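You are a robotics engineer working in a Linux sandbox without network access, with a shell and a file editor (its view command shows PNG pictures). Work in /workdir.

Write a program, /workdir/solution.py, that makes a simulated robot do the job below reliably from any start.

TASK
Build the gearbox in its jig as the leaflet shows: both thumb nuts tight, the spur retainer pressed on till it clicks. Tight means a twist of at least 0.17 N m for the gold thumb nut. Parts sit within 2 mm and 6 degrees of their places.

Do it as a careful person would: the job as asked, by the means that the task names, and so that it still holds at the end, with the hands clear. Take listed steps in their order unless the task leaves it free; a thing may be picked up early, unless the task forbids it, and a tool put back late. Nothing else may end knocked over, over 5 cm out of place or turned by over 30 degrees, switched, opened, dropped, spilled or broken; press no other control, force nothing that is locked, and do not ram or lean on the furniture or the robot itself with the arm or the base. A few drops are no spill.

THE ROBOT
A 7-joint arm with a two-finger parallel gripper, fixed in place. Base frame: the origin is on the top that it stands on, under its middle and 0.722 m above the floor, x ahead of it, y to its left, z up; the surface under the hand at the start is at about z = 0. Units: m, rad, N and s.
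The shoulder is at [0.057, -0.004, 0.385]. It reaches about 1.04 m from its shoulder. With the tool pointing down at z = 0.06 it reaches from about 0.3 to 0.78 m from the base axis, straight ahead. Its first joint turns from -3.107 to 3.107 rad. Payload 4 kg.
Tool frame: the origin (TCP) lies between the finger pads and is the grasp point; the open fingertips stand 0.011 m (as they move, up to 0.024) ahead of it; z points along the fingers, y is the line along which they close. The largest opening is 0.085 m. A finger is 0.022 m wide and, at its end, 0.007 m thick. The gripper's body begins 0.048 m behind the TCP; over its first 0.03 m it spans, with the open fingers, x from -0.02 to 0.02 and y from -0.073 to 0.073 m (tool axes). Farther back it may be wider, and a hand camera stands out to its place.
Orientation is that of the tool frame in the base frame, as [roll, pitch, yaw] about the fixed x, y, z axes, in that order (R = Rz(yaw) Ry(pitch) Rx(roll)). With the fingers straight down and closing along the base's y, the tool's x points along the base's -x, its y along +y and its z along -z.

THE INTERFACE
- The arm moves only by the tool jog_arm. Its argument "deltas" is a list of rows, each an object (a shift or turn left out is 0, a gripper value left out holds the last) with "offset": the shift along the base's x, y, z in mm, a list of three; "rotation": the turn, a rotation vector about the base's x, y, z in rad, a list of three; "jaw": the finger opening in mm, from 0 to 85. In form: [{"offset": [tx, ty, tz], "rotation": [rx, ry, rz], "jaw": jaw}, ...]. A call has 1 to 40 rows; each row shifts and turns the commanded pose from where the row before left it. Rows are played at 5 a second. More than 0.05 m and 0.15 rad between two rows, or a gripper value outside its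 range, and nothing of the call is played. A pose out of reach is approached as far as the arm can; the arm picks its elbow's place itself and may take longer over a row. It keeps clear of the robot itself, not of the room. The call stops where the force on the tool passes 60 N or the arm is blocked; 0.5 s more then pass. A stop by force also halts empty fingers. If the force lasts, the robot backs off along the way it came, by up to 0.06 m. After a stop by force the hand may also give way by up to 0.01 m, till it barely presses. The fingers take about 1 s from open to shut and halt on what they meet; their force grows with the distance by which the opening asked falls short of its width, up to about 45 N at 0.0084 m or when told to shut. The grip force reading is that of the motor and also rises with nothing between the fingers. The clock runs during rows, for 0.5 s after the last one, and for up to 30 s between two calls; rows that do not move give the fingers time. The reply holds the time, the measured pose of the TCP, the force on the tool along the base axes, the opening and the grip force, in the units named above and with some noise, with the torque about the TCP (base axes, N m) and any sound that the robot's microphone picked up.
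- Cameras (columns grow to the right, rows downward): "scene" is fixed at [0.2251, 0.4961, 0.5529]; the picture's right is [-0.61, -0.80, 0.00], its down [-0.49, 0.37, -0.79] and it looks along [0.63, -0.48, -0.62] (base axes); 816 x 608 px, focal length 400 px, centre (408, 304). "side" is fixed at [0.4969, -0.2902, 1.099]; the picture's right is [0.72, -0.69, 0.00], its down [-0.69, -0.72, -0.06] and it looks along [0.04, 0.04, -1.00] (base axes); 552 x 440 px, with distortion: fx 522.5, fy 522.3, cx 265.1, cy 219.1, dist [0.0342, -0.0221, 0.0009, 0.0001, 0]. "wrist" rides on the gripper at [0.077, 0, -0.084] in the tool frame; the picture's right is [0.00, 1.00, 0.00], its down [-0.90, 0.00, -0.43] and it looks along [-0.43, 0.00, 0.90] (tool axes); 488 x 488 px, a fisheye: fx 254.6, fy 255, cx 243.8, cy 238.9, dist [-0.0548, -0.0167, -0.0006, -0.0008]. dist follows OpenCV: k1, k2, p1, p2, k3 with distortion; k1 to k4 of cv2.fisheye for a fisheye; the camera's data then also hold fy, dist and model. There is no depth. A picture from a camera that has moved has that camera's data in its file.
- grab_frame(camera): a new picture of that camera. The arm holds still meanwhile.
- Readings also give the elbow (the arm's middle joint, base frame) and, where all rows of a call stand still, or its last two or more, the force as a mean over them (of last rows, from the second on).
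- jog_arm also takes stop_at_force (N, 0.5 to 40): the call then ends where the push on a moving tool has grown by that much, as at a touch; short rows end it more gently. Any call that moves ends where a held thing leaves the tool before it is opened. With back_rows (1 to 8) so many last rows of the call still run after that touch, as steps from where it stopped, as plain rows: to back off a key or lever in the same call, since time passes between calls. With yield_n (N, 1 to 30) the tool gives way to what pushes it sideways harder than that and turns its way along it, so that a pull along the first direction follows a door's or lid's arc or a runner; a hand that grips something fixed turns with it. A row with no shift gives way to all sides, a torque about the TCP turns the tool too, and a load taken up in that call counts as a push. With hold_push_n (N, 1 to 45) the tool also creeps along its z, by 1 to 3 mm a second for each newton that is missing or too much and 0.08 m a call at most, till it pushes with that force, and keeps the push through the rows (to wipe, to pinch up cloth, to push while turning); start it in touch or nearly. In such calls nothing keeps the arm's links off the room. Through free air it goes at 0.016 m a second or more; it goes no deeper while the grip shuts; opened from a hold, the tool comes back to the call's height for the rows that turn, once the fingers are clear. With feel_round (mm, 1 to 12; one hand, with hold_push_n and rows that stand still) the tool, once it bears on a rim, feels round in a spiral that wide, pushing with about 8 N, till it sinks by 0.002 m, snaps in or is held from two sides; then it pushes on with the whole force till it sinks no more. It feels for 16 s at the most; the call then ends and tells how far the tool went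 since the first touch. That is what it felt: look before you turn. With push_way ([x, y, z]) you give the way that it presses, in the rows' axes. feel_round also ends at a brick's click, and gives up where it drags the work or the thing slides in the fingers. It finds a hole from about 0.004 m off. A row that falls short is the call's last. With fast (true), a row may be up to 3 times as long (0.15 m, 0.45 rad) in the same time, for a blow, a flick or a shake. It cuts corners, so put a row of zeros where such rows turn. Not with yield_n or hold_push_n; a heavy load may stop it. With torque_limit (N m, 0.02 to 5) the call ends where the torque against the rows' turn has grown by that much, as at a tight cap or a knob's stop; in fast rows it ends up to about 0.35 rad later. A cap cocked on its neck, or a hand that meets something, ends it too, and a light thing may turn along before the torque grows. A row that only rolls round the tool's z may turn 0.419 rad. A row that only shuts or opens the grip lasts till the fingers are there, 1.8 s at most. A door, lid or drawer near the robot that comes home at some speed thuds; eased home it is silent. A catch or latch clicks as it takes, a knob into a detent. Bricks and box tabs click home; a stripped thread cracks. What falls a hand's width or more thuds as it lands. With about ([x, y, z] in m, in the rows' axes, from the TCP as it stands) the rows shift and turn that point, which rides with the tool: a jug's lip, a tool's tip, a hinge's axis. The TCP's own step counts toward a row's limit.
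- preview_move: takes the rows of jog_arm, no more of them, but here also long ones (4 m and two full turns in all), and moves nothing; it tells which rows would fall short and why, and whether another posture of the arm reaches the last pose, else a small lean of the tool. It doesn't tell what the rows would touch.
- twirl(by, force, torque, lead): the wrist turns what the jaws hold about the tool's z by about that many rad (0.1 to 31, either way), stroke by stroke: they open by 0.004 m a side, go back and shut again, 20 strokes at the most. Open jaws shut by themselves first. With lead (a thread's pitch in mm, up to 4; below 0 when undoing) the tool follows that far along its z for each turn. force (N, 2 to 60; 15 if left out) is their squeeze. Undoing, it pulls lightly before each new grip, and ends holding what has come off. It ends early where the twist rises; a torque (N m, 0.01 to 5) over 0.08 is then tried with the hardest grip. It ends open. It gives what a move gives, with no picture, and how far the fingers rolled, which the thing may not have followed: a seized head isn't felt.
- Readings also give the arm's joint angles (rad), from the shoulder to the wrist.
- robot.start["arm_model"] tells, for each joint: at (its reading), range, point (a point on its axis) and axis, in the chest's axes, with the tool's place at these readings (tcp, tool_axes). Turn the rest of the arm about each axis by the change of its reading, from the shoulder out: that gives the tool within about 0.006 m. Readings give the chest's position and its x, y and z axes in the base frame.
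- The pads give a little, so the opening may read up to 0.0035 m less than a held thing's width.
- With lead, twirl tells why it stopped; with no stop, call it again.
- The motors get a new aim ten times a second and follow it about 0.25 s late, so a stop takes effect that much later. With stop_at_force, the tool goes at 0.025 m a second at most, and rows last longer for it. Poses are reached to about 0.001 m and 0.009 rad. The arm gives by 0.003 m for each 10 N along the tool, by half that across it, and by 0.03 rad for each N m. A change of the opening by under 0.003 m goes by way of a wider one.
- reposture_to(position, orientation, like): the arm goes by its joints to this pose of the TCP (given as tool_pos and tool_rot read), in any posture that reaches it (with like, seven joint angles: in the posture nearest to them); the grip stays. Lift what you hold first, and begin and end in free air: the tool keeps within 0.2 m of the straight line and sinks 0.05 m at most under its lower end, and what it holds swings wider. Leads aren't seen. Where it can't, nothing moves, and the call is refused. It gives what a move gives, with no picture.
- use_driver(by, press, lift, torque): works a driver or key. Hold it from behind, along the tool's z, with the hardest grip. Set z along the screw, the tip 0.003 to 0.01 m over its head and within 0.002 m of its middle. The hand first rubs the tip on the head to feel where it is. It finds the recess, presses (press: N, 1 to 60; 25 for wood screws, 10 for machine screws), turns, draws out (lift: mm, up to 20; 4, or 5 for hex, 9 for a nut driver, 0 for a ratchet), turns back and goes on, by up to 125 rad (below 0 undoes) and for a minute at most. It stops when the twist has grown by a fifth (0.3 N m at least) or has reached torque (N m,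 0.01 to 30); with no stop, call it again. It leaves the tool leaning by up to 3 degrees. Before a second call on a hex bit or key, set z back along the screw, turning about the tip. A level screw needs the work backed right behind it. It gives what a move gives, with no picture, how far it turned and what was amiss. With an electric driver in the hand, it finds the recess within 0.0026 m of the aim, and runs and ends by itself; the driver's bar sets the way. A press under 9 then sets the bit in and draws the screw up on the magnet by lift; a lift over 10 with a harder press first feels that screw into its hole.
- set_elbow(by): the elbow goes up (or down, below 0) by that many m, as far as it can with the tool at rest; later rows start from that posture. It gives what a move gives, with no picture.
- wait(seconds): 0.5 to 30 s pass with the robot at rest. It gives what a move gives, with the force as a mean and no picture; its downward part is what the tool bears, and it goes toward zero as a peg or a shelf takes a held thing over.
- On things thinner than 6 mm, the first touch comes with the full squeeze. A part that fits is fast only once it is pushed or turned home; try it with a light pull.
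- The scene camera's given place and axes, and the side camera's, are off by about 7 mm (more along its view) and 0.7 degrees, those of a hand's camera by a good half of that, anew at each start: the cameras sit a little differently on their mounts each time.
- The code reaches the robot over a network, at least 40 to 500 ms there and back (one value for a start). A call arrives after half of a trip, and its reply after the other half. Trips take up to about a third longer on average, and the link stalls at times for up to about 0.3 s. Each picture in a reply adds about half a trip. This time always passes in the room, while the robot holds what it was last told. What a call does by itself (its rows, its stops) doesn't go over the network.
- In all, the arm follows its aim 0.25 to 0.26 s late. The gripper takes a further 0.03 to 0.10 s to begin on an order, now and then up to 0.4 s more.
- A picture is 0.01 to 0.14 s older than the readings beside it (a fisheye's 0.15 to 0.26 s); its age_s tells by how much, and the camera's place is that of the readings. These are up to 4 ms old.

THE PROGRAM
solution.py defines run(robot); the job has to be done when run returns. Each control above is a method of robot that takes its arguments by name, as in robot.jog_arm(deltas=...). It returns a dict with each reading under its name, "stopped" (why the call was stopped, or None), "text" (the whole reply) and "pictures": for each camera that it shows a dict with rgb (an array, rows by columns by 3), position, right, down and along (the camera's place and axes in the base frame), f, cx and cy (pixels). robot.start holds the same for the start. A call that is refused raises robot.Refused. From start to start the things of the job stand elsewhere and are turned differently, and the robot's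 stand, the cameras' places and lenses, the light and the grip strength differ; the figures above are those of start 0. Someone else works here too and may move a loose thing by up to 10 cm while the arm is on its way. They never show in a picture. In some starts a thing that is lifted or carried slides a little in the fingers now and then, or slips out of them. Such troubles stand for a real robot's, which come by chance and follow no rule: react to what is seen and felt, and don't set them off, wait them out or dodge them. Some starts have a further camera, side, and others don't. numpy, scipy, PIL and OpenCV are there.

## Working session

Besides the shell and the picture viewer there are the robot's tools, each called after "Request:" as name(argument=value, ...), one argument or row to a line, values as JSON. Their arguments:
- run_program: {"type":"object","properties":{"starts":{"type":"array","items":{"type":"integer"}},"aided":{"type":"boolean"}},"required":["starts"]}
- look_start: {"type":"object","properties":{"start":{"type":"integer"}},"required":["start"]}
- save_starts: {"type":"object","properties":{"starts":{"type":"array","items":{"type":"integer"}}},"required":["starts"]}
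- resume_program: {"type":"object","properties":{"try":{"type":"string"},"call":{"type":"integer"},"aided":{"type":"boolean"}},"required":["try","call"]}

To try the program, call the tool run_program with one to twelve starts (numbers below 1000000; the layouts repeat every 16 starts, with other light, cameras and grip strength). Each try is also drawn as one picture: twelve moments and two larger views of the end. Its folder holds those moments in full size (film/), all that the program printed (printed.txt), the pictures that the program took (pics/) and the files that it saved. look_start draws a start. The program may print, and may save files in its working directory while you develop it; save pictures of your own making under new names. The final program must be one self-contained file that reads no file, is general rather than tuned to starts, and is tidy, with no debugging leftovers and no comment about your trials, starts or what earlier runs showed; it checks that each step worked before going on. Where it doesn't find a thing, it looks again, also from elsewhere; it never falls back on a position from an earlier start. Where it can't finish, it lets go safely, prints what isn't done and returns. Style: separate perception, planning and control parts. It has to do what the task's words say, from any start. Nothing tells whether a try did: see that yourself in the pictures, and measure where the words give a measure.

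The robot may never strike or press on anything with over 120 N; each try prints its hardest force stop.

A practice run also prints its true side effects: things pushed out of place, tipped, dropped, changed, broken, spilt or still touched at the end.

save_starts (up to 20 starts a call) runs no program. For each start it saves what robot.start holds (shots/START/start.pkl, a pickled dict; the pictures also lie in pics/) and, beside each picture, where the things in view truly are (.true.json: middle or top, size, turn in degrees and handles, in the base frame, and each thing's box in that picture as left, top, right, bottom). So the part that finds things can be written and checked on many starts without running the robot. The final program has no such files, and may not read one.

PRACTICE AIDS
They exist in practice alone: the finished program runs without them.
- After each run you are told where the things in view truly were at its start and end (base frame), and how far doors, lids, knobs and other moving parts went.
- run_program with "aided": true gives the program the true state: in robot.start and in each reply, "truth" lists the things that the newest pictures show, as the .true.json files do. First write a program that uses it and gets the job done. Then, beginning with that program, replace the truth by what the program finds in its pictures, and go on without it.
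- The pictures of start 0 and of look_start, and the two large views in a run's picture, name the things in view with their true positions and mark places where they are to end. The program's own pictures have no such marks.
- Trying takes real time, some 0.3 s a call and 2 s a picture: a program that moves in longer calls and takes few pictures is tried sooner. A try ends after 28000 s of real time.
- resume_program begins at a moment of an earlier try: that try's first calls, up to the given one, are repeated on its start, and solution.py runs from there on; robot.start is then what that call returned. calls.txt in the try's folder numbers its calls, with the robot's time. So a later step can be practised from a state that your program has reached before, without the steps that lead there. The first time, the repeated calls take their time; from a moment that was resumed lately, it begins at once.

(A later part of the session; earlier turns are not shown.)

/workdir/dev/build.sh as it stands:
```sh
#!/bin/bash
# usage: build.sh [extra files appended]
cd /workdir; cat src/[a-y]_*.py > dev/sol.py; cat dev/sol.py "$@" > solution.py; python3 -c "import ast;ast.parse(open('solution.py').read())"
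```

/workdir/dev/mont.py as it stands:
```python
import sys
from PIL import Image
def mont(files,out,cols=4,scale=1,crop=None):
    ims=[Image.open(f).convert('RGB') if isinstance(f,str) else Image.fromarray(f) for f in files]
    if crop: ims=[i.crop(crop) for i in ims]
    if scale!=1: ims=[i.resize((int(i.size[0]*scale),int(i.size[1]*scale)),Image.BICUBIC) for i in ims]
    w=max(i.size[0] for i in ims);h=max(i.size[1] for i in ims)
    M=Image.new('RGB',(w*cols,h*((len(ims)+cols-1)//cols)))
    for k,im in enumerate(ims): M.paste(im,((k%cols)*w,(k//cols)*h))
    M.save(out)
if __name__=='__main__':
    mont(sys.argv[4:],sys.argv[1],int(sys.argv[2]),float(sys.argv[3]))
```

```bash
cd /workdir && cat src/t_fitter.py src/x_job.py dev/hook.py dev/build.sh; cat tmp/mock_drop.txt | tail -30
```

```text
# ======================================================================================
# Control: handling the parts
# ======================================================================================

SEATED = 1.5                    # how far over its place a part may be felt to stop
NUT_TORQUE, NUT_PITCH = 0.25, 1.0


class Fitter:
    """Fetches the parts and builds them in."""

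    def __init__(self, arm, bench, scout):
        self.arm, self.bench, self.scout = arm, bench, scout
        self.part = self.grip = None    # what is in the hand

    @property
    def held_pose(self):
        return self.arm.tool @ self.grip.pose.inverse()

    def build_in(self, step):
        """Does one step of the leaflet, trying again where something goes wrong."""
        self.arm.shunned.clear()
        patience = 8.0
        while patience > 0:
            part = self.choose(step.kind)
            try:
                if is_in_place(self.bench, step, part) or self.bring(part, step):
                    self.fasten(part, step)
                    self.bench.built.append(part)
                    return
                patience -= 0.5
            except Trouble as trouble:
                print(f"{step.kind.name}: {trouble}")
                patience -= 0.3 if isinstance(trouble, Unreachable) else 1
                part.setbacks += 1
                self.empty_hand()
        raise Trouble(f"the {step.kind.name} could not be built in")

    def choose(self, kind):
        """The handiest loose part of a kind, searched for if need be."""
        def bother(part):
            if part.pose is None:
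                return 3000
            hemmed_in = distances(part.cloud, self.bench.cloud(part)).min() < 5
            return norm(part.middle - self.bench.jig.p) + 1000 * (hemmed_in + part.setbacks // 2)

        part = min((part for part in self.bench.parts if part.kind is kind and part not in self.bench.built),
                   key=lambda part: (not part.disturbed, bother(part)))
        if part.score < LIKELY and not self.scout.search(part):
            raise Trouble(f"the {kind.name} was not found")
        return part

    def bring(self, part, step):
        """Moves a part; True if it is then in its place, False if it has only been made handier."""
        self.measure_hosts(step)
        transfer, direct = self.fetch(part, step)
        if direct:
            self.seat(step, transfer.goal)
        else:
            self.set_down([transfer.goal])
        return direct

    def measure_hosts(self, step):
        if step.hosts:
            views = self.scout.view((place_of(self.bench, step).p + self.bench.built[step.hosts[-1]].middle) / 2, 150)
            for host in step.hosts:
                self.scout.refit(self.bench.built[host], views, 4, FAINT)

    def plan(self, part, step):
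        """How to move a part: straight into its place if that works, else to where it is handier."""
        space, tool = self.scout.space(part), self.arm.tool
        if part.pose.tilt < 0.05:
            seats = equals(part.kind, place_of(self.bench, step))
            if transfer := plan_transfer(space, part, seats, tool, 0.01 if part.kind is NUT else 0.72):
                return transfer, True
        for goals in resting_places(self.bench, space, part):
            if transfer := plan_transfer(space, part, goals, tool):
                return transfer, False
        self.arm.shunned.clear()
        part.score = 0.0
        raise Trouble("there is no room to take hold of it")

    def fetch(self, part, step):
        """Picks a part up; gives the plan for it."""
        arm, scout = self.arm, self.scout
        for _ in range(4):
            transfer, direct = self.plan(part, step)
            hold, part.pose = transfer.grip.hold, transfer.source
            hand = part.pose @ transfer.grip.pose
            arm.jaw(hold.width + SPARE_OPENING)
            arm.travel(hand.shifted(-STANDOFF * hand.axis), scout.space())
            if not scout.confirm(part):
                part.score = 0.0
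                raise Trouble("it is not where it was seen")
            hand = part.pose @ transfer.grip.pose
            if grip_penalty(scout.space(part), hand, hold, -hand.axis) < np.inf:
                self.take(part, hold, hand)
                return transfer, direct
        raise Trouble("it is too close to its neighbours")

    def take(self, part, hold, hand):
        arm, standoff = self.arm, self.arm.aim
        reached = arm.creep(hand) or arm.tool.is_near(hand, 1.5, 0.05)
        if not (reached and arm.grasp(hold.width)):
            part.score, part.disturbed = 0.0, True
            arm.shunned += [] if reached else [hand]
            arm.jaw(hold.width + SPARE_OPENING)
            arm.line(standoff)
            raise Trouble("the fingers did not get hold of it" if reached else "the hand met something on the way")
        self.part, self.grip = part, closed_grip(hold, part.pose.inverse() @ arm.tool)
        space, boxes = self.scout.space(part), np.array([*hand_boxes(hold.width), *load_boxes(part.kind, self.grip)])
        ways = [way for way in (UP, -hand.axis) if posture(hand.shifted(STANDOFF * way)) is not None]
        way = max(ways, key=lambda way: min(space.gaps(hand.shifted(STANDOFF * way), boxes).min(), 10))
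        arm.shift(STANDOFF * way, step=12)

    def carry(self, goal, height):
        """Brings the held part to a height over a pose, and measures how it sits in the fingers."""
        arm, part, grip = self.arm, self.part, self.grip
        arm.travel((goal @ grip.pose).shifted(height * UP), self.scout.space(part), load_boxes(part.kind, grip))
        view = arm.look()
        fit = fit_held(Part(part.kind, self.held_pose), view)
        if fit.score > LIKELY:
            self.grip = Grip(grip.hold, fit.pose.inverse() @ arm.tool)

    def let_go(self):
        arm = self.arm
        self.part.pose, width = self.held_pose, self.grip.hold.width
        self.part = self.grip = None
        arm.jaw(width + SPARE_OPENING - 2)
        arm.shift(STANDOFF * UP, step=12)

    def set_down(self, goals):
        """Leaves the held part on the table in one of the poses."""
        arm, part = self.arm, self.part
        goal = plan_handhold(self.scout.space(part), goals, self.grip, arm.tool, False)[1] or goals[0]
        self.carry(goal, 35)
        arm.touch((goal @ self.grip.pose).shifted(-8 * UP), 3)
        self.let_go()
        part.pose, part.score, part.disturbed = Pose(at_height(part.pose.p, goal.p[2]), goal.R), 0.0, False

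    def put_aside(self):
        self.set_down(next(resting_places(self.bench, self.scout.space(self.part), self.part)))

    def empty_hand(self):
        """After a trouble, sets down what is still held or notes where it fell."""
        for _ in range(4):
            if self.part is None or not self.arm.held_width:
                break
            try:
                self.put_aside()
            except Trouble as trouble:
                print(f"{self.part.kind.name}: {trouble}")
        if self.part is not None:
            part, came_from = self.part, self.arm.came_from.p - self.arm.tool.p
            if self.arm.held_width:
                self.arm.touch(Pose(at_height(self.arm.tool.p, 0), self.arm.tool.R), 3)
            self.let_go()
            part.pose = level_pose(*(part.pose.p + came_from / 2)[:2], 0, part.pose.yaw)
            part.score, part.disturbed = 0.0, True

    def seat(self, step, goal):
        """Puts the held part into its place, lets go and looks whether it has stayed there."""
        arm, part = self.arm, self.part
        entry = goal.shifted(step.entry * UP)
        self.carry(entry, 20)
        hover = arm.aim
        arm.creep((entry @ self.grip.pose).shifted(3 * UP), 0.35)
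        hand = goal @ self.grip.pose
        went_in = self.sink(hand, step.proud)
        if step.kind is RETAINER:
            went_in = self.press_held()
        missed_thread = step.kind is NUT and arm.tool.p[2] - hand.p[2] < SEATED
        if missed_thread or not went_in:
            arm.line(Pose(at_height(arm.aim.p, hover.p[2]), arm.aim.R), step=5)
            if missed_thread:
                self.put_aside()
                part.pose, part.score = part.pose @ overturned(NUT), CERTAIN
            raise Trouble("it is upside down" if missed_thread else "it did not go into its place")
        self.let_go()
        part.pose, part.disturbed = goal.shifted(np.clip(part.pose.p[2] - goal.p[2], 0, step.proud) * UP), False
        if not self.scout.refit(part, [arm.look()], 2, FAINT):
            part.score, part.disturbed = 0.0, True
            raise Trouble("it is not seen in its place")

    def sink(self, hand, proud):
        """Lowers the part, feeling for the way in where it catches, till it stands at most `proud` of its place."""
        arm = self.arm

        def is_in():
            return arm.tool.p[2] - hand.p[2] < proud + SEATED

        arm.touch(hand.shifted(-3 * UP))
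        for _ in range(3):
            if is_in():
                break
            caught_at = arm.tool.p[2]
            arm.press(12, feel_round=3)
            arm.shift(3 * UP)
            arm.touch(Pose(at_height(arm.tool.p, hand.p[2] - 3), arm.tool.R), 7)
            if arm.tool.p[2] > caught_at - 1:
                break
        return is_in()

    def fasten(self, part, step):
        place = place_of(self.bench, step)
        seat = Pose(at_height((part.pose.p + place.p) / 2, place.p[2]))
        try:
            if step.kind is NUT:
                self.tighten(part, seat)
            elif step.kind is RETAINER:
                self.press_home(part, seat)
        except Trouble:
            part.score, part.disturbed = 0.0, True
            raise
        part.pose = Pose(at_height(part.pose.p, place.p[2]), part.pose.R)

    def stand_over(self, part, seat, opening):
        """Brings the empty hand upright over a part; gives the tool pose that would hold it on its seat."""
        arm, grip = self.arm, min(grips(part.kind), key=lambda option: option[0])[1]
        pose = plan_handhold(self.scout.space(part), spins(seat), grip, arm.tool, True)[1]
        if pose is None:
            raise Unreachable("there is no room for the hand over it")
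        hand = pose @ grip.pose
        arm.jaw(opening)
        if not arm.tool.is_near(hand.shifted(STANDOFF * UP), 15, 0.3):
            arm.travel(hand.shifted(STANDOFF * UP), self.scout.space())
        return hand

    def tighten(self, nut, seat):
        arm, opening = self.arm, NUT.holds[0].width + SPARE_OPENING
        hand = self.stand_over(nut, seat, opening)
        for _ in range(5):
            arm.creep(hand.shifted(2.5 * UP), 0.8)
            arm.call("twirl", by=20, force=20, torque=NUT_TORQUE, lead=NUT_PITCH)
            outcome = arm.reply["text"]
            arm.jaw(opening)
            if "rose to the torque" in outcome or "nothing" in outcome:
                break
        arm.shift(STANDOFF * UP, step=12)
        if "rose to the torque" not in outcome:
            raise Trouble("it did not come tight")

    def press_held(self):
        arm = self.arm
        for force in (10, 15, 20, 25, 35, 45):
            arm.press(force)
            if "click" in arm.reply["text"]:
                break
        arm.shift(arm.force[2] / 3.3 * UP)
        return True

    def press_home(self, retainer, seat):
        arm = self.arm
        hand = self.stand_over(retainer, seat, 0)
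        arm.creep(hand.shifted(25 * UP))
        arm.touch(hand)
        self.press_held()
        arm.shift(STANDOFF * UP, step=12)


# ======================================================================================
# The job
# ======================================================================================


def run(robot):
    arm, bench = Arm(robot), Bench(step.kind for step in STEPS)
    scout = Scout(arm, bench)
    fitter = Fitter(arm, bench, scout)
    try:
        scout.map_bench()
        for step in STEPS:
            fitter.build_in(step)
        print("The gearbox is built.")
    except Trouble as trouble:
        missing = ", ".join(step.kind.name for step in STEPS[len(bench.built):])
        print(f"Stopped because {trouble}. Not built in: {missing}.")
    arm.shift(60 * UP)


# ---- dev hook ----
import pickle, time, sys, traceback, functools
np.set_printoptions(precision=1,suppress=True,linewidth=200)
cv2.setNumThreads(1)
class D: f=None; arm=None; truth=[]; n=0; bench=None; pk=None; fitter=None; last=None
def L(*a):
    if D.f is None: D.f=open('log.txt','w')
    print('%6.1f'%(D.arm.reply['t'] if D.arm else 0),*a,file=D.f,flush=True)
def PK(o):
    if D.pk is None: D.pk=open('shots.pkl','wb')
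    pickle.dump(o,D.pk); D.pk.flush()
def err(part):
    if part.pose is None: return 'none'
    c=part.pose(part.kind.height/2*UP); T=[t for t in D.truth or [] if t['name']==part.kind.name and 'centre' in t]
    s='%s s%.2f at %s tilt %.0f'%(part.kind.name,part.score,c,np.degrees(part.pose.tilt))
    if not T: return s
    t=min(T,key=lambda t:norm(np.array(t['centre'])*1000-c))
    return s+' ERR %s ttilt %s'%(c-np.array(t['centre'])*1000,t['tilt'])+('' if part.kind.is_round else ' dyaw %.1f'%np.degrees(wrap(part.pose.yaw-np.radians(t['yaw']))))
def state():
    b=D.bench; f=D.fitter
    return dict(parts=[(p.kind.name,None if p.pose is None else (p.pose.p,p.pose.R),p.score,p.disturbed) for p in b.parts],built=[b.parts.index(p) for p in b.built],
        held=None if f.part is None else (b.parts.index(f.part),f.part.kind.holds.index(f.grip.hold),f.grip.pose.p,f.grip.pose.R))
def around(cls,name,after=None,before=None):
    g=globals(); old=g[name] if cls is None else getattr(cls,name)
    def new(*a,**k):
        if before: before(*a,**k)
        r=old(*a,**k)
        if after: after(r,*a,**k)
        return r
    if cls is None: g[name]=new
    else: setattr(cls,name,new)
STD=('t:','tool_','force:','torque:','opening','grip_f','joint','elbow','chest','mean force')
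class Spy:
    def __init__(s,r): s._r=r; s.start=r.start; s.Refused=r.Refused; s.calls=0
    def __getattr__(s,n):
        def f(**k):
            s.calls+=1
            try: r=getattr(s._r,n)(**k)
            except s._r.Refused as e: L('  REFUSED',n,k.get('position'),str(e)[:150]); raise
            if n=='grab_frame': D.truth=r.get('truth')
            else:
                x=[l for l in r['text'].split('\n') if l and not l.startswith(STD) and 'changed by as much' not in l]
                if x: L('  >>',n,' / '.join(x).replace('; the commanded pose is now the measured one','')[:260],'F',r['force'])
                watch(n,r)
                if r['t']>LIMIT and not D.over: D.over=True; raise TimeoutError
            return r
        return f
LIMIT=1900; D.over=False; D.rel=None
def watch(n,r):
    f=D.fitter
    if f is None or f.part is None or not r.get('truth'): D.rel=None; return
    tool=Pose(np.array(r["tool_pos"])*1000,Rotation.from_euler("xyz",r["tool_rot"]).as_matrix())
    T=[t for t in r['truth'] if t['name']==f.part.kind.name and 'centre' in t]
< truncated lines 334-378 >
...is no clear way for the arm | DROP gold thumb nut t0 [-64. -62.] | yellow spur gear lean10/10 w53 | !! The gearbox is built.
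1 48s 522 calls DROP idler pin t0 [-89.  34.] | DROP idler pin t90 [-52. -31.] | idler pin lean90/0 w8 | idler pin lean150/60 w8 | DROP idler pin t90 [  26. -146.] | idler pin lean50/40 w8 | differential gear lean10/10 w12 | small red bearing lean10/10 w22 | DROP slipper plate t0 [ 136. -146.] | yellow spur gear lean20/20 w53 | spur retainer lean40/40 w16 | !! The gearbox is built.
2 128s 109 calls DROP small red bearing t90 [-90. -21.] | !! small red bearing: there is no room to take hold of it | !! small red bearing: there is no room to take hold of it | !! small red bearing: there is no room to take hold of it | !! small red bearing: there is no room to take hold of it | !! small red bearing: there is no room to take hold of it | !! small red bearing: there is no room to take hold of it | !! small red bearing: there is no room to take hold of it | !! Stopped because the small red bearing could not be built in. Not built in: small red bearing, idler pin, idler gear, differential gear, top shaft, gearbox cover, gold thumb nut, gold thumb nut, large blue bearing, small red bearing, slipper plate, yellow spur gear, spur retainer.
3 16s 421 calls DROP gearbox case t0 [  52. -136.] | idler gear lean10/10 w31 | top shaft lean30/30 w8 | yellow spur gear lean20/20 w53 | !! The gearbox is built.
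5 33s 765 calls DROP gearbox case t0 [ -2. 107.] | DROP idler gear t90 [  49. -131.] | idler gear lean65/25 w31 | !! idler gear: there is no clear way for the arm | DROP idler gear t90 [-104. -270.] | idler gear lean50/40 w31 | DROP idler gear t90 [-124. -276.] | idler gear lean45/45 w31 | differential gear lean10/10 w12 | DROP differential gear t24 [83. 38.] | differential gear lean20/9 w12 | DROP differential gear t24 [-130.   77.] | DROP gearbox cover t0 [-228.   86.] | gold thumb nut lean20/20 w22 | DROP gold thumb nut t90 [ 131. -205.] | gold thumb nut lean65/25 w22 | DROP gold thumb nut t0 [ -15. -257.] | DROP small red bearing t0 [-90. -71.] | slipper plate lean40/40 w38 | yellow spur gear lean20/20 w53 | DROP spur retainer t90 [ -60. -175.] | spur retainer lean30/60 w16 | !! The gearbox is built.
6 20s 500 calls DROP gearbox case t0 [-1. -6.] | DROP small red bearing t0 [-58.  42.] | DROP small red bearing t0 [-54.  61.] | idler pin lean30/30 w8 | idler gear lean20/20 w31 | differential gear lean30/30 w12 | gearbox cover lean10/10 w59 | DROP gearbox cover t0 [-258.  -20.] | gearbox cover lean10/10 w59 | DROP large blue bearing t0 [-82. -89.] | slipper plate lean10/10 w38 | !! The gearbox is built.
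7 15s 541 calls top shaft lean10/10 w8 | DROP large blue bearing t90 [-177.    6.] | large blue bearing lean125/35 w28 | large blue bearing lean180/0 w28 | large blue bearing lean180/0 w28 | large blue bearing lean180/0 w28 | large blue bearing lean180/0 w28 | large blue bearing lean180/0 w28 | large blue bearing lean180/0 w28 | large blue bearing lean180/0 w28 | DROP large blue bearing t90 [-175.  113.] | large blue bearing lean125/35 w28 | large blue bearing lean180/0 w28 | large blue bearing lean180/0 w28 | large blue bearing lean180/0 w28 | large blue bearing lean180/0 w28 | !! Stopped because the large blue bearing could not be built in. Not built in: large blue bearing, small red bearing, slipper plate, yellow spur gear, spur retainer.
9 25s 462 calls DROP small red bearing t0 [-147.   62.] | idler pin lean10/10 w8 | idler gear lean30/30 w31 | differential gear lean10/10 w12 | top shaft lean90/20 w8 | top shaft lean40/59 w8 | gold thumb nut lean30/30 w22 | large blue bearing lean20/20 w28 | slipper plate lean20/20 w38 | yellow spur gear lean10/10 w53 | !! The gearbox is built.
10 160s 179 calls DROP idler pin t90 [-96.  23.] | idler pin lean20/70 w8 | DROP idler pin t0 [-91.  18.] | DROP idler pin t90 [-77.  24.] | !! idler pin: there is no room to take hold of it | !! idler pin: there is no room to take hold of it | !! idler pin: there is no room to take hold of it | !! idler pin: there is no room to take hold of it | !! idler pin: there is no room to take hold of it | !! Stopped because the idler pin could not be built in. Not built in: idler pin, idler gear, differential gear, top shaft, gearbox cover, gold thumb nut, gold thumb nut, large blue bearing, small red bearing, slipper plate, yellow spur gear, spur retainer.
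11 46s 566 calls idler pin lean30/30 w8 | idler gear lean40/40 w31 | differential gear lean20/11 w12 | gold thumb nut lean20/20 w22 | DROP gold thumb nut t90 [ -54. -125.] | gold thumb nut lean65/25 w22 | DROP small red bearing t90 [-57. -34.] | small red bearing lean70/28 w22 | small red bearing lean65/25 w22 | !! small red bearing: there is no clear way for the arm | DROP small red bearing t0 [ -47. -170.] | slipper plate lean40/40 w38 | yellow spur gear lean20/20 w53 | !! The gearbox is built.
13 27s 461 calls DROP large blue bearing t0 [-34. -64.] | DROP large blue bearing t90 [ -4. -42.] | large blue bearing lean135/48 w28 | DROP large blue bearing t0 [-162.  -69.] | DROP large blue bearing t90 [11. 42.] | large blue bearing lean55/36 w28 | DROP idler pin t0 [ -8. -38.] | idler gear lean10/10 w31 | differential gear lean20/20 w12 | DROP differential gear t24 [171. -58.] | differential gear lean20/28 w12 | DROP differential gear t0 [165. -30.] | differential gear lean10/10 w12 | DROP gearbox cover t0 [-236.  109.] | DROP gearbox cover t0 [  78. -130.] | !! gearbox cover: there is no room to take hold of it | !! gearbox cover: there is no room to take hold of it | !! gearbox cover: there is no room to take hold of it | !! gearbox cover: there is no room to take hold of it | !! gearbox cover: there is no room to take hold of it | !! gearbox cover: there is no room to take hold of it | !! Stopped because the gearbox cover could not be built in. Not built in: gearbox cover, gold thumb nut, gold thumb nut, large blue bearing, small red bearing, slipper plate, yellow spur gear, spur retainer.
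14 103s 603 calls DROP large blue bearing t0 [ 63. -38.] | DROP large blue bearing t0 [90. 42.] | differential gear lean20/20 w12 | DROP gearbox cover t0 [ 117. -124.] | DROP gold thumb nut t90 [ 16. -92.] | gold thumb nut lean65/25 w22 | DROP gold thumb nut t90 [ -68. -147.] | gold thumb nut lean65/25 w22 | !! gold thumb nut: there is no clear way for the arm | !! gold thumb nut: there is no clear way for the arm | DROP gold thumb nut t90 [ -70. -158.] | gold thumb nut lean60/30 w22 | DROP gold thumb nut t180 [ -56. -178.] | !! gold thumb nut: there is no clear way for the arm | !! gold thumb nut: there is no clear way for the arm | gold thumb nut lean120/60 w22 | DROP gold thumb nut t0 [ -56. -157.] | DROP small red bearing t90 [-279.    7.] | !! small red bearing: there is no room to take hold of it | !! small red bearing: there is no room to take hold of it | !! small red bearing: there is no room to take hold of it | !! small red bearing: there is no room to take hold of it | !! small red bearing: there is no room to take hold of it | !! small red bearing: there is no room to take hold of it | !! small red bearing: there is no room to take hold of it | !! Stopped because the small red bearing could not be built in. Not built in: small red bearing, slipper plate, yellow spur gear, spur retainer.
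0 40s 804 calls DROP gearbox case t0 [ 8. 31.] | differential gear lean10/10 w12 | top shaft lean20/20 w8 | DROP top shaft t0 [ 229. -135.] | top shaft lean10/10 w8 | DROP top shaft t99 [-70.  43.] | top shaft lean70/31 w8 | DROP top shaft t0 [-108.   -6.] | gold thumb nut lean55/55 w22 | DROP large blue bearing t90 [-93. -67.] | large blue bearing lean125/35 w28 | large blue bearing lean180/0 w28 | large blue bearing lean180/0 w28 | large blue bearing lean180/0 w28 | large blue bearing lean180/0 w28 | large blue bearing lean180/0 w28 | DROP large blue bearing t0 [ -27. -147.] | DROP slipper plate t0 [ 111. -108.] | yellow spur gear lean10/10 w53 | DROP yellow spur gear t0 [-104. -128.] | DROP spur retainer t0 [-133.  -32.] | DROP spur retainer t0 [-98. -12.] | spur retainer lean10/10 w16 | !! The gearbox is built.
1 46s 894 calls differential gear lean10/10 w12 | DROP top shaft t0 [-106.  -26.] | DROP gearbox cover t0 [-106. -111.] | DROP gold thumb nut t180 [  62. -170.] | gold thumb nut lean120/60 w22 | gold thumb nut lean65/25 w22 | DROP gold thumb nut t0 [ -71. -111.] | DROP gold thumb nut t90 [-74. -97.] | gold thumb nut lean65/25 w22 | DROP large blue bearing t90 [-184.  -84.] | large blue bearing lean65/27 w28 | DROP large blue bearing t0 [-140. -129.] | small red bearing lean10/10 w22 | yellow spur gear lean20/20 w53 | DROP yellow spur gear t90 [201.  37.] | yellow spur gear lean140/50 w53 | yellow spur gear lean180/0 w53 | yellow spur gear lean180/0 w53 | yellow spur gear lean180/0 w53 | yellow spur gear lean180/0 w53 | yellow spur gear lean180/0 w53 | yellow spur gear lean180/0 w53 | yellow spur gear lean180/0 w53 | DROP yellow spur gear t90 [ -48. -206.] | yellow spur gear lean130/41 w53 | DROP yellow spur gear t0 [ -77. -178.] | spur retainer lean40/40 w16 |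 !! The gearbox is built.
2 15s 384 calls DROP idler gear t90 [  95. -111.] | idler gear lean65/27 w31 | !! idler gear: there is no clear way for the arm | DROP idler gear t0 [-170.  -92.] | DROP idler gear t90 [-179.  -91.] | idler gear lean140/50 w31 | DROP idler gear t0 [-187.  -74.] | DROP idler gear t90 [-125.  -64.] | idler gear lean115/27 w31 | DROP idler gear t90 [-136.  -70.] | idler gear lean150/60 w31 | idler gear lean180/0 w31 | idler gear lean180/0 w31 | idler gear lean180/0 w31 | idler gear lean180/0 w31 | idler gear lean180/0 w31 | !! Stopped because the idler gear could not be built in. Not built in: idler gear, differential gear, top shaft, gearbox cover, gold thumb nut, gold thumb nut, large blue bearing, small red bearing, slipper plate, yellow spur gear, spur retainer.
3 33s 615 calls idler gear lean10/10 w31 | DROP idler gear t90 [96. 21.] | idler gear lean80/10 w31 | idler gear lean30/60 w31 | DROP idler gear t0 [ -31. -182.] | top shaft lean30/30 w8 | DROP gold thumb nut t0 [ 96. -28.] | yellow spur gear lean20/20 w53 | DROP yellow spur gear t90 [ 55. -41.] | yellow spur gear lean40/51 w53 | DROP yellow spur gear t90 [ 19. -76.] | yellow spur gear lean30/61 w53 | DROP yellow spur gear t90 [-10. -86.] | yellow spur gear lean30/61 w53 | !! The gearbox is built.
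5 62s 964 calls DROP large blue bearing t90 [ -83. -250.] | large blue bearing lean125/35 w28 | large blue bearing lean180/0 w28 | large blue bearing lean180/0 w28 | large blue bearing lean180/0 w28 | large blue bearing lean180/0 w28 | large blue bearing lean180/0 w28 | large blue bearing lean180/0 w28 | large blue bearing lean180/0 w28 | large blue bearing lean180/0 w28 | large blue bearing lean180/0 w28 | DROP large blue bearing t90 [-103. -261.] | large blue bearing lean55/35 w28 | DROP small red bearing t0 [-22. -67.] | DROP small red bearing t90 [-75. -23.] | small red bearing lean80/14 w22 | differential gear lean10/10 w12 | gold thumb nut lean20/20 w22 | DROP gold thumb nut t90 [-60. -42.] | gold thumb nut lean80/10 w22 | gold thumb nut lean65/25 w22 | !! gold thumb nut: there is no clear way for the arm | !! gold thumb nut: there is no clear way for the arm | small red bearing lean120/30 w22 | small red bearing lean180/0 w22 | DROP small red bearing t0 [-240.  130.] | slipper plate lean40/40 w38 | yellow spur gear lean20/20 w53 | DROP spur retainer t90 [-26. -64.] | spur retainer lean80/14 w16 | DROP spur retainer t90 [-54. -89.] | spur retainer lean30/60 w16 | !! The gearbox is built.
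6 13s 456 calls DROP gearbox case t0 [ 9. 28.] | idler pin lean30/30 w8 | idler gear lean20/20 w31 | differential gear lean30/30 w12 | gearbox cover lean10/10 w59 | DROP gearbox cover t0 [-245.   17.] | slipper plate lean10/10 w38 | DROP yellow spur gear t0 [   3. -203.] | !! The gearbox is built.
7 23s 535 calls DROP large blue bearing t0 [ 43. -89.] | top shaft lean10/10 w8 | DROP large blue bearing t0 [-142.   16.] | DROP large blue bearing t0 [-129.   17.] | DROP large blue bearing t90 [-126.    2.] | large blue bearing lean60/30 w28 | DROP large blue bearing t90 [-196.  112.] | large blue bearing lean125/35 w28 | large blue bearing lean180/0 w28 | large blue bearing lean180/0 w28 | large blue bearing lean180/0 w28 | DROP large blue bearing t90 [-223.  106.] | large blue bearing lean125/35 w28 | large blue bearing lean180/0 w28 | large blue bearing lean180/0 w28 | !! Stopped because the large blue bearing could not be built in. Not built in: large blue bearing, small red bearing, slipper plate, yellow spur gear, spur retainer.
9 52s 551 calls DROP small red bearing t90 [-55.  29.] | small red bearing lean80/22 w22 | small red bearing lean60/30 w22 | idler pin lean10/10 w8 | idler gear lean30/30 w31 | differential gear lean10/10 w12 | top shaft lean90/20 w8 | DROP top shaft t0 [-105.  -84.] | gold thumb nut lean30/30 w22 | large blue bearing lean20/20 w28 | slipper plate lean20/20 w38 | DROP slipper plate t0 [144. -32.] | slipper plate lean20/20 w38 | yellow spur gear lean10/10 w53 | DROP spur retainer t0 [-67. -41.] | !! The gearbox is built.
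10 13s 440 calls idler gear lean10/10 w31 | differential gear lean10/10 w12 | DROP differential gear t24 [245. -24.] | gold thumb nut lean10/10 w22 | !! The gearbox is built.
11 20s 544 calls DROP small red bearing t0 [ -94. -158.] | idler pin lean30/30 w8 | idler gear lean40/40 w31 | differential gear lean20/11 w12 | DROP gearbox cover t0 [-247.  152.] | DROP gearbox cover t0 [-181.  135.] | gold thumb nut lean20/20 w22 | DROP gold thumb nut t90 [ -45. -128.] | gold thumb nut lean80/14 w22 | gold thumb nut lean65/25 w22 | slipper plate lean40/40 w38 | yellow spur gear lean20/20 w53 | !! The gearbox is built.
13 19s 531 calls idler gear lean10/10 w31 | differential gear lean20/20 w12 | DROP differential gear t24 [163. -24.] | DROP gearbox cover t0 [-263.  133.] | gold thumb nut lean20/20 w22 | DROP gold thumb nut t0 [-124. -111.] | DROP large blue bearing t0 [-159.   68.] | DROP yellow spur gear t0 [222.  50.] | !! The gearbox is built.
14 17s 387 calls DROP large blue bearing t90 [97. 21.] | large blue bearing lean65/25 w28 | DROP idler gear t90 [106. -23.] | idler gear lean150/61 w31 | idler gear lean180/0 w31 | idler gear lean180/0 w31 | idler gear lean180/0 w31 | DROP idler gear t0 [-112. -270.] | DROP idler gear t90 [-10. -59.] | idler gear lean150/61 w31 | idler gear lean180/0 w31 | idler gear lean180/0 w31 | DROP idler gear t0 [-114. -260.] | DROP idler gear t0 [ -74. -214.] | DROP idler gear t0 [ -16. -102.] | !! Stopped because the idler gear could not be built in. Not built in: idler gear, differential gear, top shaft, gearbox cover, gold thumb nut, gold thumb nut, large blue bearing, small red bearing, slipper plate, yellow spur gear, spur retainer.
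```

```bash
cd /workdir && sed -n 50,95p dev/hook.py; cat dev/build.sh dev/rd.py dev/data.py tmp/ed.py; ls runs | tail -20; df -h /workdir | tail -1
```

```text
LIMIT=1900; D.over=False; D.rel=None
def watch(n,r):
    f=D.fitter
    if f is None or f.part is None or not r.get('truth'): D.rel=None; return
    tool=Pose(np.array(r["tool_pos"])*1000,Rotation.from_euler("xyz",r["tool_rot"]).as_matrix())
    T=[t for t in r['truth'] if t['name']==f.part.kind.name and 'centre' in t]
    if not T: return
    t=min(T,key=lambda t:norm(np.array(t['centre'])*1000-tool.p)); rel=tool.local(np.array(t['centre'])*1000)
    if D.rel is None: D.rel=f.grip.pose.local(f.part.kind.height/2*UP)
    if norm(rel-D.rel)>1.6: L('  SLID',n,'t %.1f'%r['t'],rel-D.rel,'tilt',t['tilt'],'open %.1f'%(r['opening']*1000)); D.rel=rel
def _look(v,arm):
    tag='<'.join(f.name for f in traceback.extract_stack()[::-1] if f.name not in('new','_look','view_from','view','<listcomp>'))[:40]
    PK(dict(n=D.n,png=cv2.imencode('.png',v.rgb)[1],tag=tag,p=v.tool.p,R=v.tool.R,opening=v.opening,truth=D.truth,t=arm.reply['t'],state=state(),call=arm.robot.calls)); v.n=D.n; D.n+=1
around(Arm,'look',_look)
def _init(r,f,arm,bench,scout): D.arm,D.bench,D.fitter=arm,bench,f; PK(dict(pic=arm.robot.start['pictures']['wrist'],start={k:v for k,v in arm.robot.start.items() if k!='pictures'}))
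around(Fitter,'__init__',_init)
def _map(r,s):
    b=s.bench; m=s.arm.camera.mount; PK(dict(mount=(m.p,m.R),jig=(b.jig.p,b.jig.R),ob=b.obstacles,fx=b.fixtures,bare=b.bare_table)); L('mapped jig',b.jig.p,np.degrees(b.jig.yaw).round(1),'bare',len(b.bare_table),'cpu %.0f'%time.process_time())
around(Scout,'map_bench',_map); around(Scout,'take_stock',None,lambda s:_map(0,s))
around(Scout,'inspect',lambda r,s,p,g:L(' inspect #%d'%(D.n-1),p.kind.name,r,'guess',g.middle,'%.2f'%g.score,'|',err(D.last) if D.last else ''))
around(Bench,'best_fit',lambda r,*a:setattr(D,'last',r))
around(None,'fit_level',lambda r,*a:setattr(D,'lvl',r))
around(Scout,'refit',lambda r,s,p,v,reach,*a:L('  refit #%d'%(D.n-1),sys._getframe(2).f_code.co_name,r,err(D.lvl)) if reach!=4 or not r or p in s.bench.built else 0)
def _held(r,p,v): L('  held #%d'%v.n,'d',(r.pose.p-p.pose.p)@v.tool.R,'s%.2f'%r.score,err(r).split('ERR')[-1],'| prior',err(p).split('ERR')[-1])
around(None,'fit_held',_held)
around(Fitter,'build_in',None,lambda f,s:L('=====',STEPS.index(s),s.kind.name,'call',f.arm.robot.calls,'cpu %.0f'%time.process_time()))
around(Fitter,'plan',lambda r,f,p,s:L(' plan direct',r[1],'w',r[0].grip.hold.width,'lean %.0f'%np.degrees(r[0].grip.lean),'tip %.1f'%lowest(r[0].grip.pose,hand_boxes(r[0].grip.hold.width))[0],'q',posture(r[0].source@r[0].grip.pose)))
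around(Arm,'creep',lambda r,a,g,*x:r and norm(a.tool.p-g.p)<1 or L('  creep',r,a.tool.p-g.p,'F',a.force))
around(Arm,'touch',lambda r,a,g,*x:L('  touch',a.tool.p-g.p,'F',a.force))
around(Arm,'press',lambda r,a,f,*x,**k:L('  press',f,k,a.tool.p,'F',a.force,'open %.1f'%a.opening))
around(Arm,'grasp',lambda r,a,w:L('  grasp',r,w,'%.1f'%a.opening,a.reply['grip_force'],'F',a.force))
_print=print
def print(*a,**k):
    _print(*a,**k)
    if 'file' not in k: L('!!',*a)
_run=run
def run(robot):
    try: _run(Spy(robot))
    except TimeoutError: L('!! LIMIT')
    except Exception: L(traceback.format_exc()); raise
    finally: L('end cpu %.0f'%time.process_time())
#!/bin/bash
# usage: build.sh [extra files appended]
cd /workdir; cat src/[a-y]_*.py > dev/sol.py; cat dev/sol.py "$@" > solution.py; python3 -c "import ast;ast.parse(open('solution.py').read())"
import sys; sys.path.insert(0,'/workdir/dev')
from data import *
def read(path):
    f=open(path+'/shots.pkl','rb'); R=[]
    while True:
        try: R.append(pickle.load(f))
        except Exception: break
    cam=Camera(R[0]['pic']); M=[r for r in R if 'mount' in r]; info=M[-1] if M else {}; info['start']=R[0]['start']
    if M: cam.remount(Pose(*info['mount']))
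    V=[]
    for r in R:
        if 'png' in r:
            v=View(cam,cv2.imdecode(r['png'],1),Pose(r['p'],r['R']),r['opening']); v.rec=r; v.tag=r['tag']; v.n=r['n']; V.append(v)
    return info,V
def bench_at(info,v):
    s=v.rec['state']; B=Bench(()); B.jig=Pose(*info['jig']); B.obstacles,B.fixtures,B.bare_table=info['ob'],info['fx'],info['bare']
    B.parts=[Part(KINDS[n],p and Pose(*p),sc,d) for n,p,sc,d in s['parts']]; B.built=[B.parts[i] for i in s['built']]
    held=None
    if s['held']:
        i,h,p,R=s['held']; held=(B.parts[i],Grip(B.parts[i].kind.holds[h],Pose(p,R)))
    return B,held
def truth_of(v,part):
    c=part.pose(part.kind.height/2*UP); T=[t for t in v.rec['truth'] or [] if t['name']==part.kind.name]
    return min(T,key=lambda t:norm(np.array(t['centre'])*1000-c)) if T else None
import sys,pickle,time,glob; sys.path.insert(0,'/workdir/dev')
from sol import *
from mont import mont
np.set_printoptions(precision=2,suppress=True,linewidth=200)
def load(path):
    info,log=pickle.load(open(path+'/shots.pkl','rb')); cam=Camera(info['pic']); cam.remount(Pose(*info['mount']))
    V=[]
    for l in log:
        v=View(cam,l['rgb'],Pose(l['p'],l['R']),l['opening']); v.tag=l['tag']; v.rec=l; V.append(v)
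    return info,Pose(*info['jig']),V
def crop(v,P,half,scale):
    u,w=v.project(np.array(P,float)); im=cv2.getRectSubPix(v.rgb,(2*half+1,2*half+1),(float(round(u)),float(round(w))))
    return cv2.resize(im,None,fx=scale,fy=scale,interpolation=cv2.INTER_CUBIC)
RUNS=['runs/010_start0']+[f'runs/011_start{s}' for s in (1,2,3,5,6,7,9,10,11,13,14)]
KINDS={k.name:k for k in (CASE,COVER,BLUE_BEARING,RED_BEARING,PIN,IDLER,DIFF,SHAFT,NUT,SLIPPER,SPUR,RETAINER)}
def overlay(v,parts,half,size,centre=None):
    c=v.project(parts[0].pose(parts[0].kind.height/2*UP) if centre is None else centre).round(); sc=size/(2*half+1)
    im=cv2.resize(cv2.getRectSubPix(v.rgb,(2*half+1,2*half+1),tuple(map(float,c))),(size,size),interpolation=cv2.INTER_CUBIC)
    for p in parts:
        cues,pts,_,_,_=p.edges(v.pose.p); ok=~p.hides(pts,v.pose.p)
        for cue,q in zip(cues[ok],(v.project(pts[ok])-c+half+.5)*sc-.5): cv2.circle(im,tuple(int(round(a*8)) for a in q),8,(0,255,0) if cue=='edge' else (255,0,255),-1,cv2.LINE_AA,3)
    return im
import sys
def sub(f,a,b,n=1):
    s=open('/workdir/'+f).read(); assert s.count(a)==n,(f,a[:60],s.count(a)); open('/workdir/'+f,'w').write(s.replace(a,b))
def cut(f,a,b,new):
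    s=open('/workdir/'+f).read(); assert s.count(a)==1,(f,a,s.count(a)); i=s.index(a); j=s.index(b,i) if b else len(s)
    open('/workdir/'+f,'w').write(s[:i]+new+s[j:])
011_start5
011_start6
011_start7
011_start9
012_start12
012_start4
012_start8
013_start8
014_start0
014_start1
014_start10
014_start11
014_start13
014_start14
014_start2
014_start3
014_start5
014_start6
014_start7
014_start9
/dev/vda        252G  3.4G   78G   5% /
```

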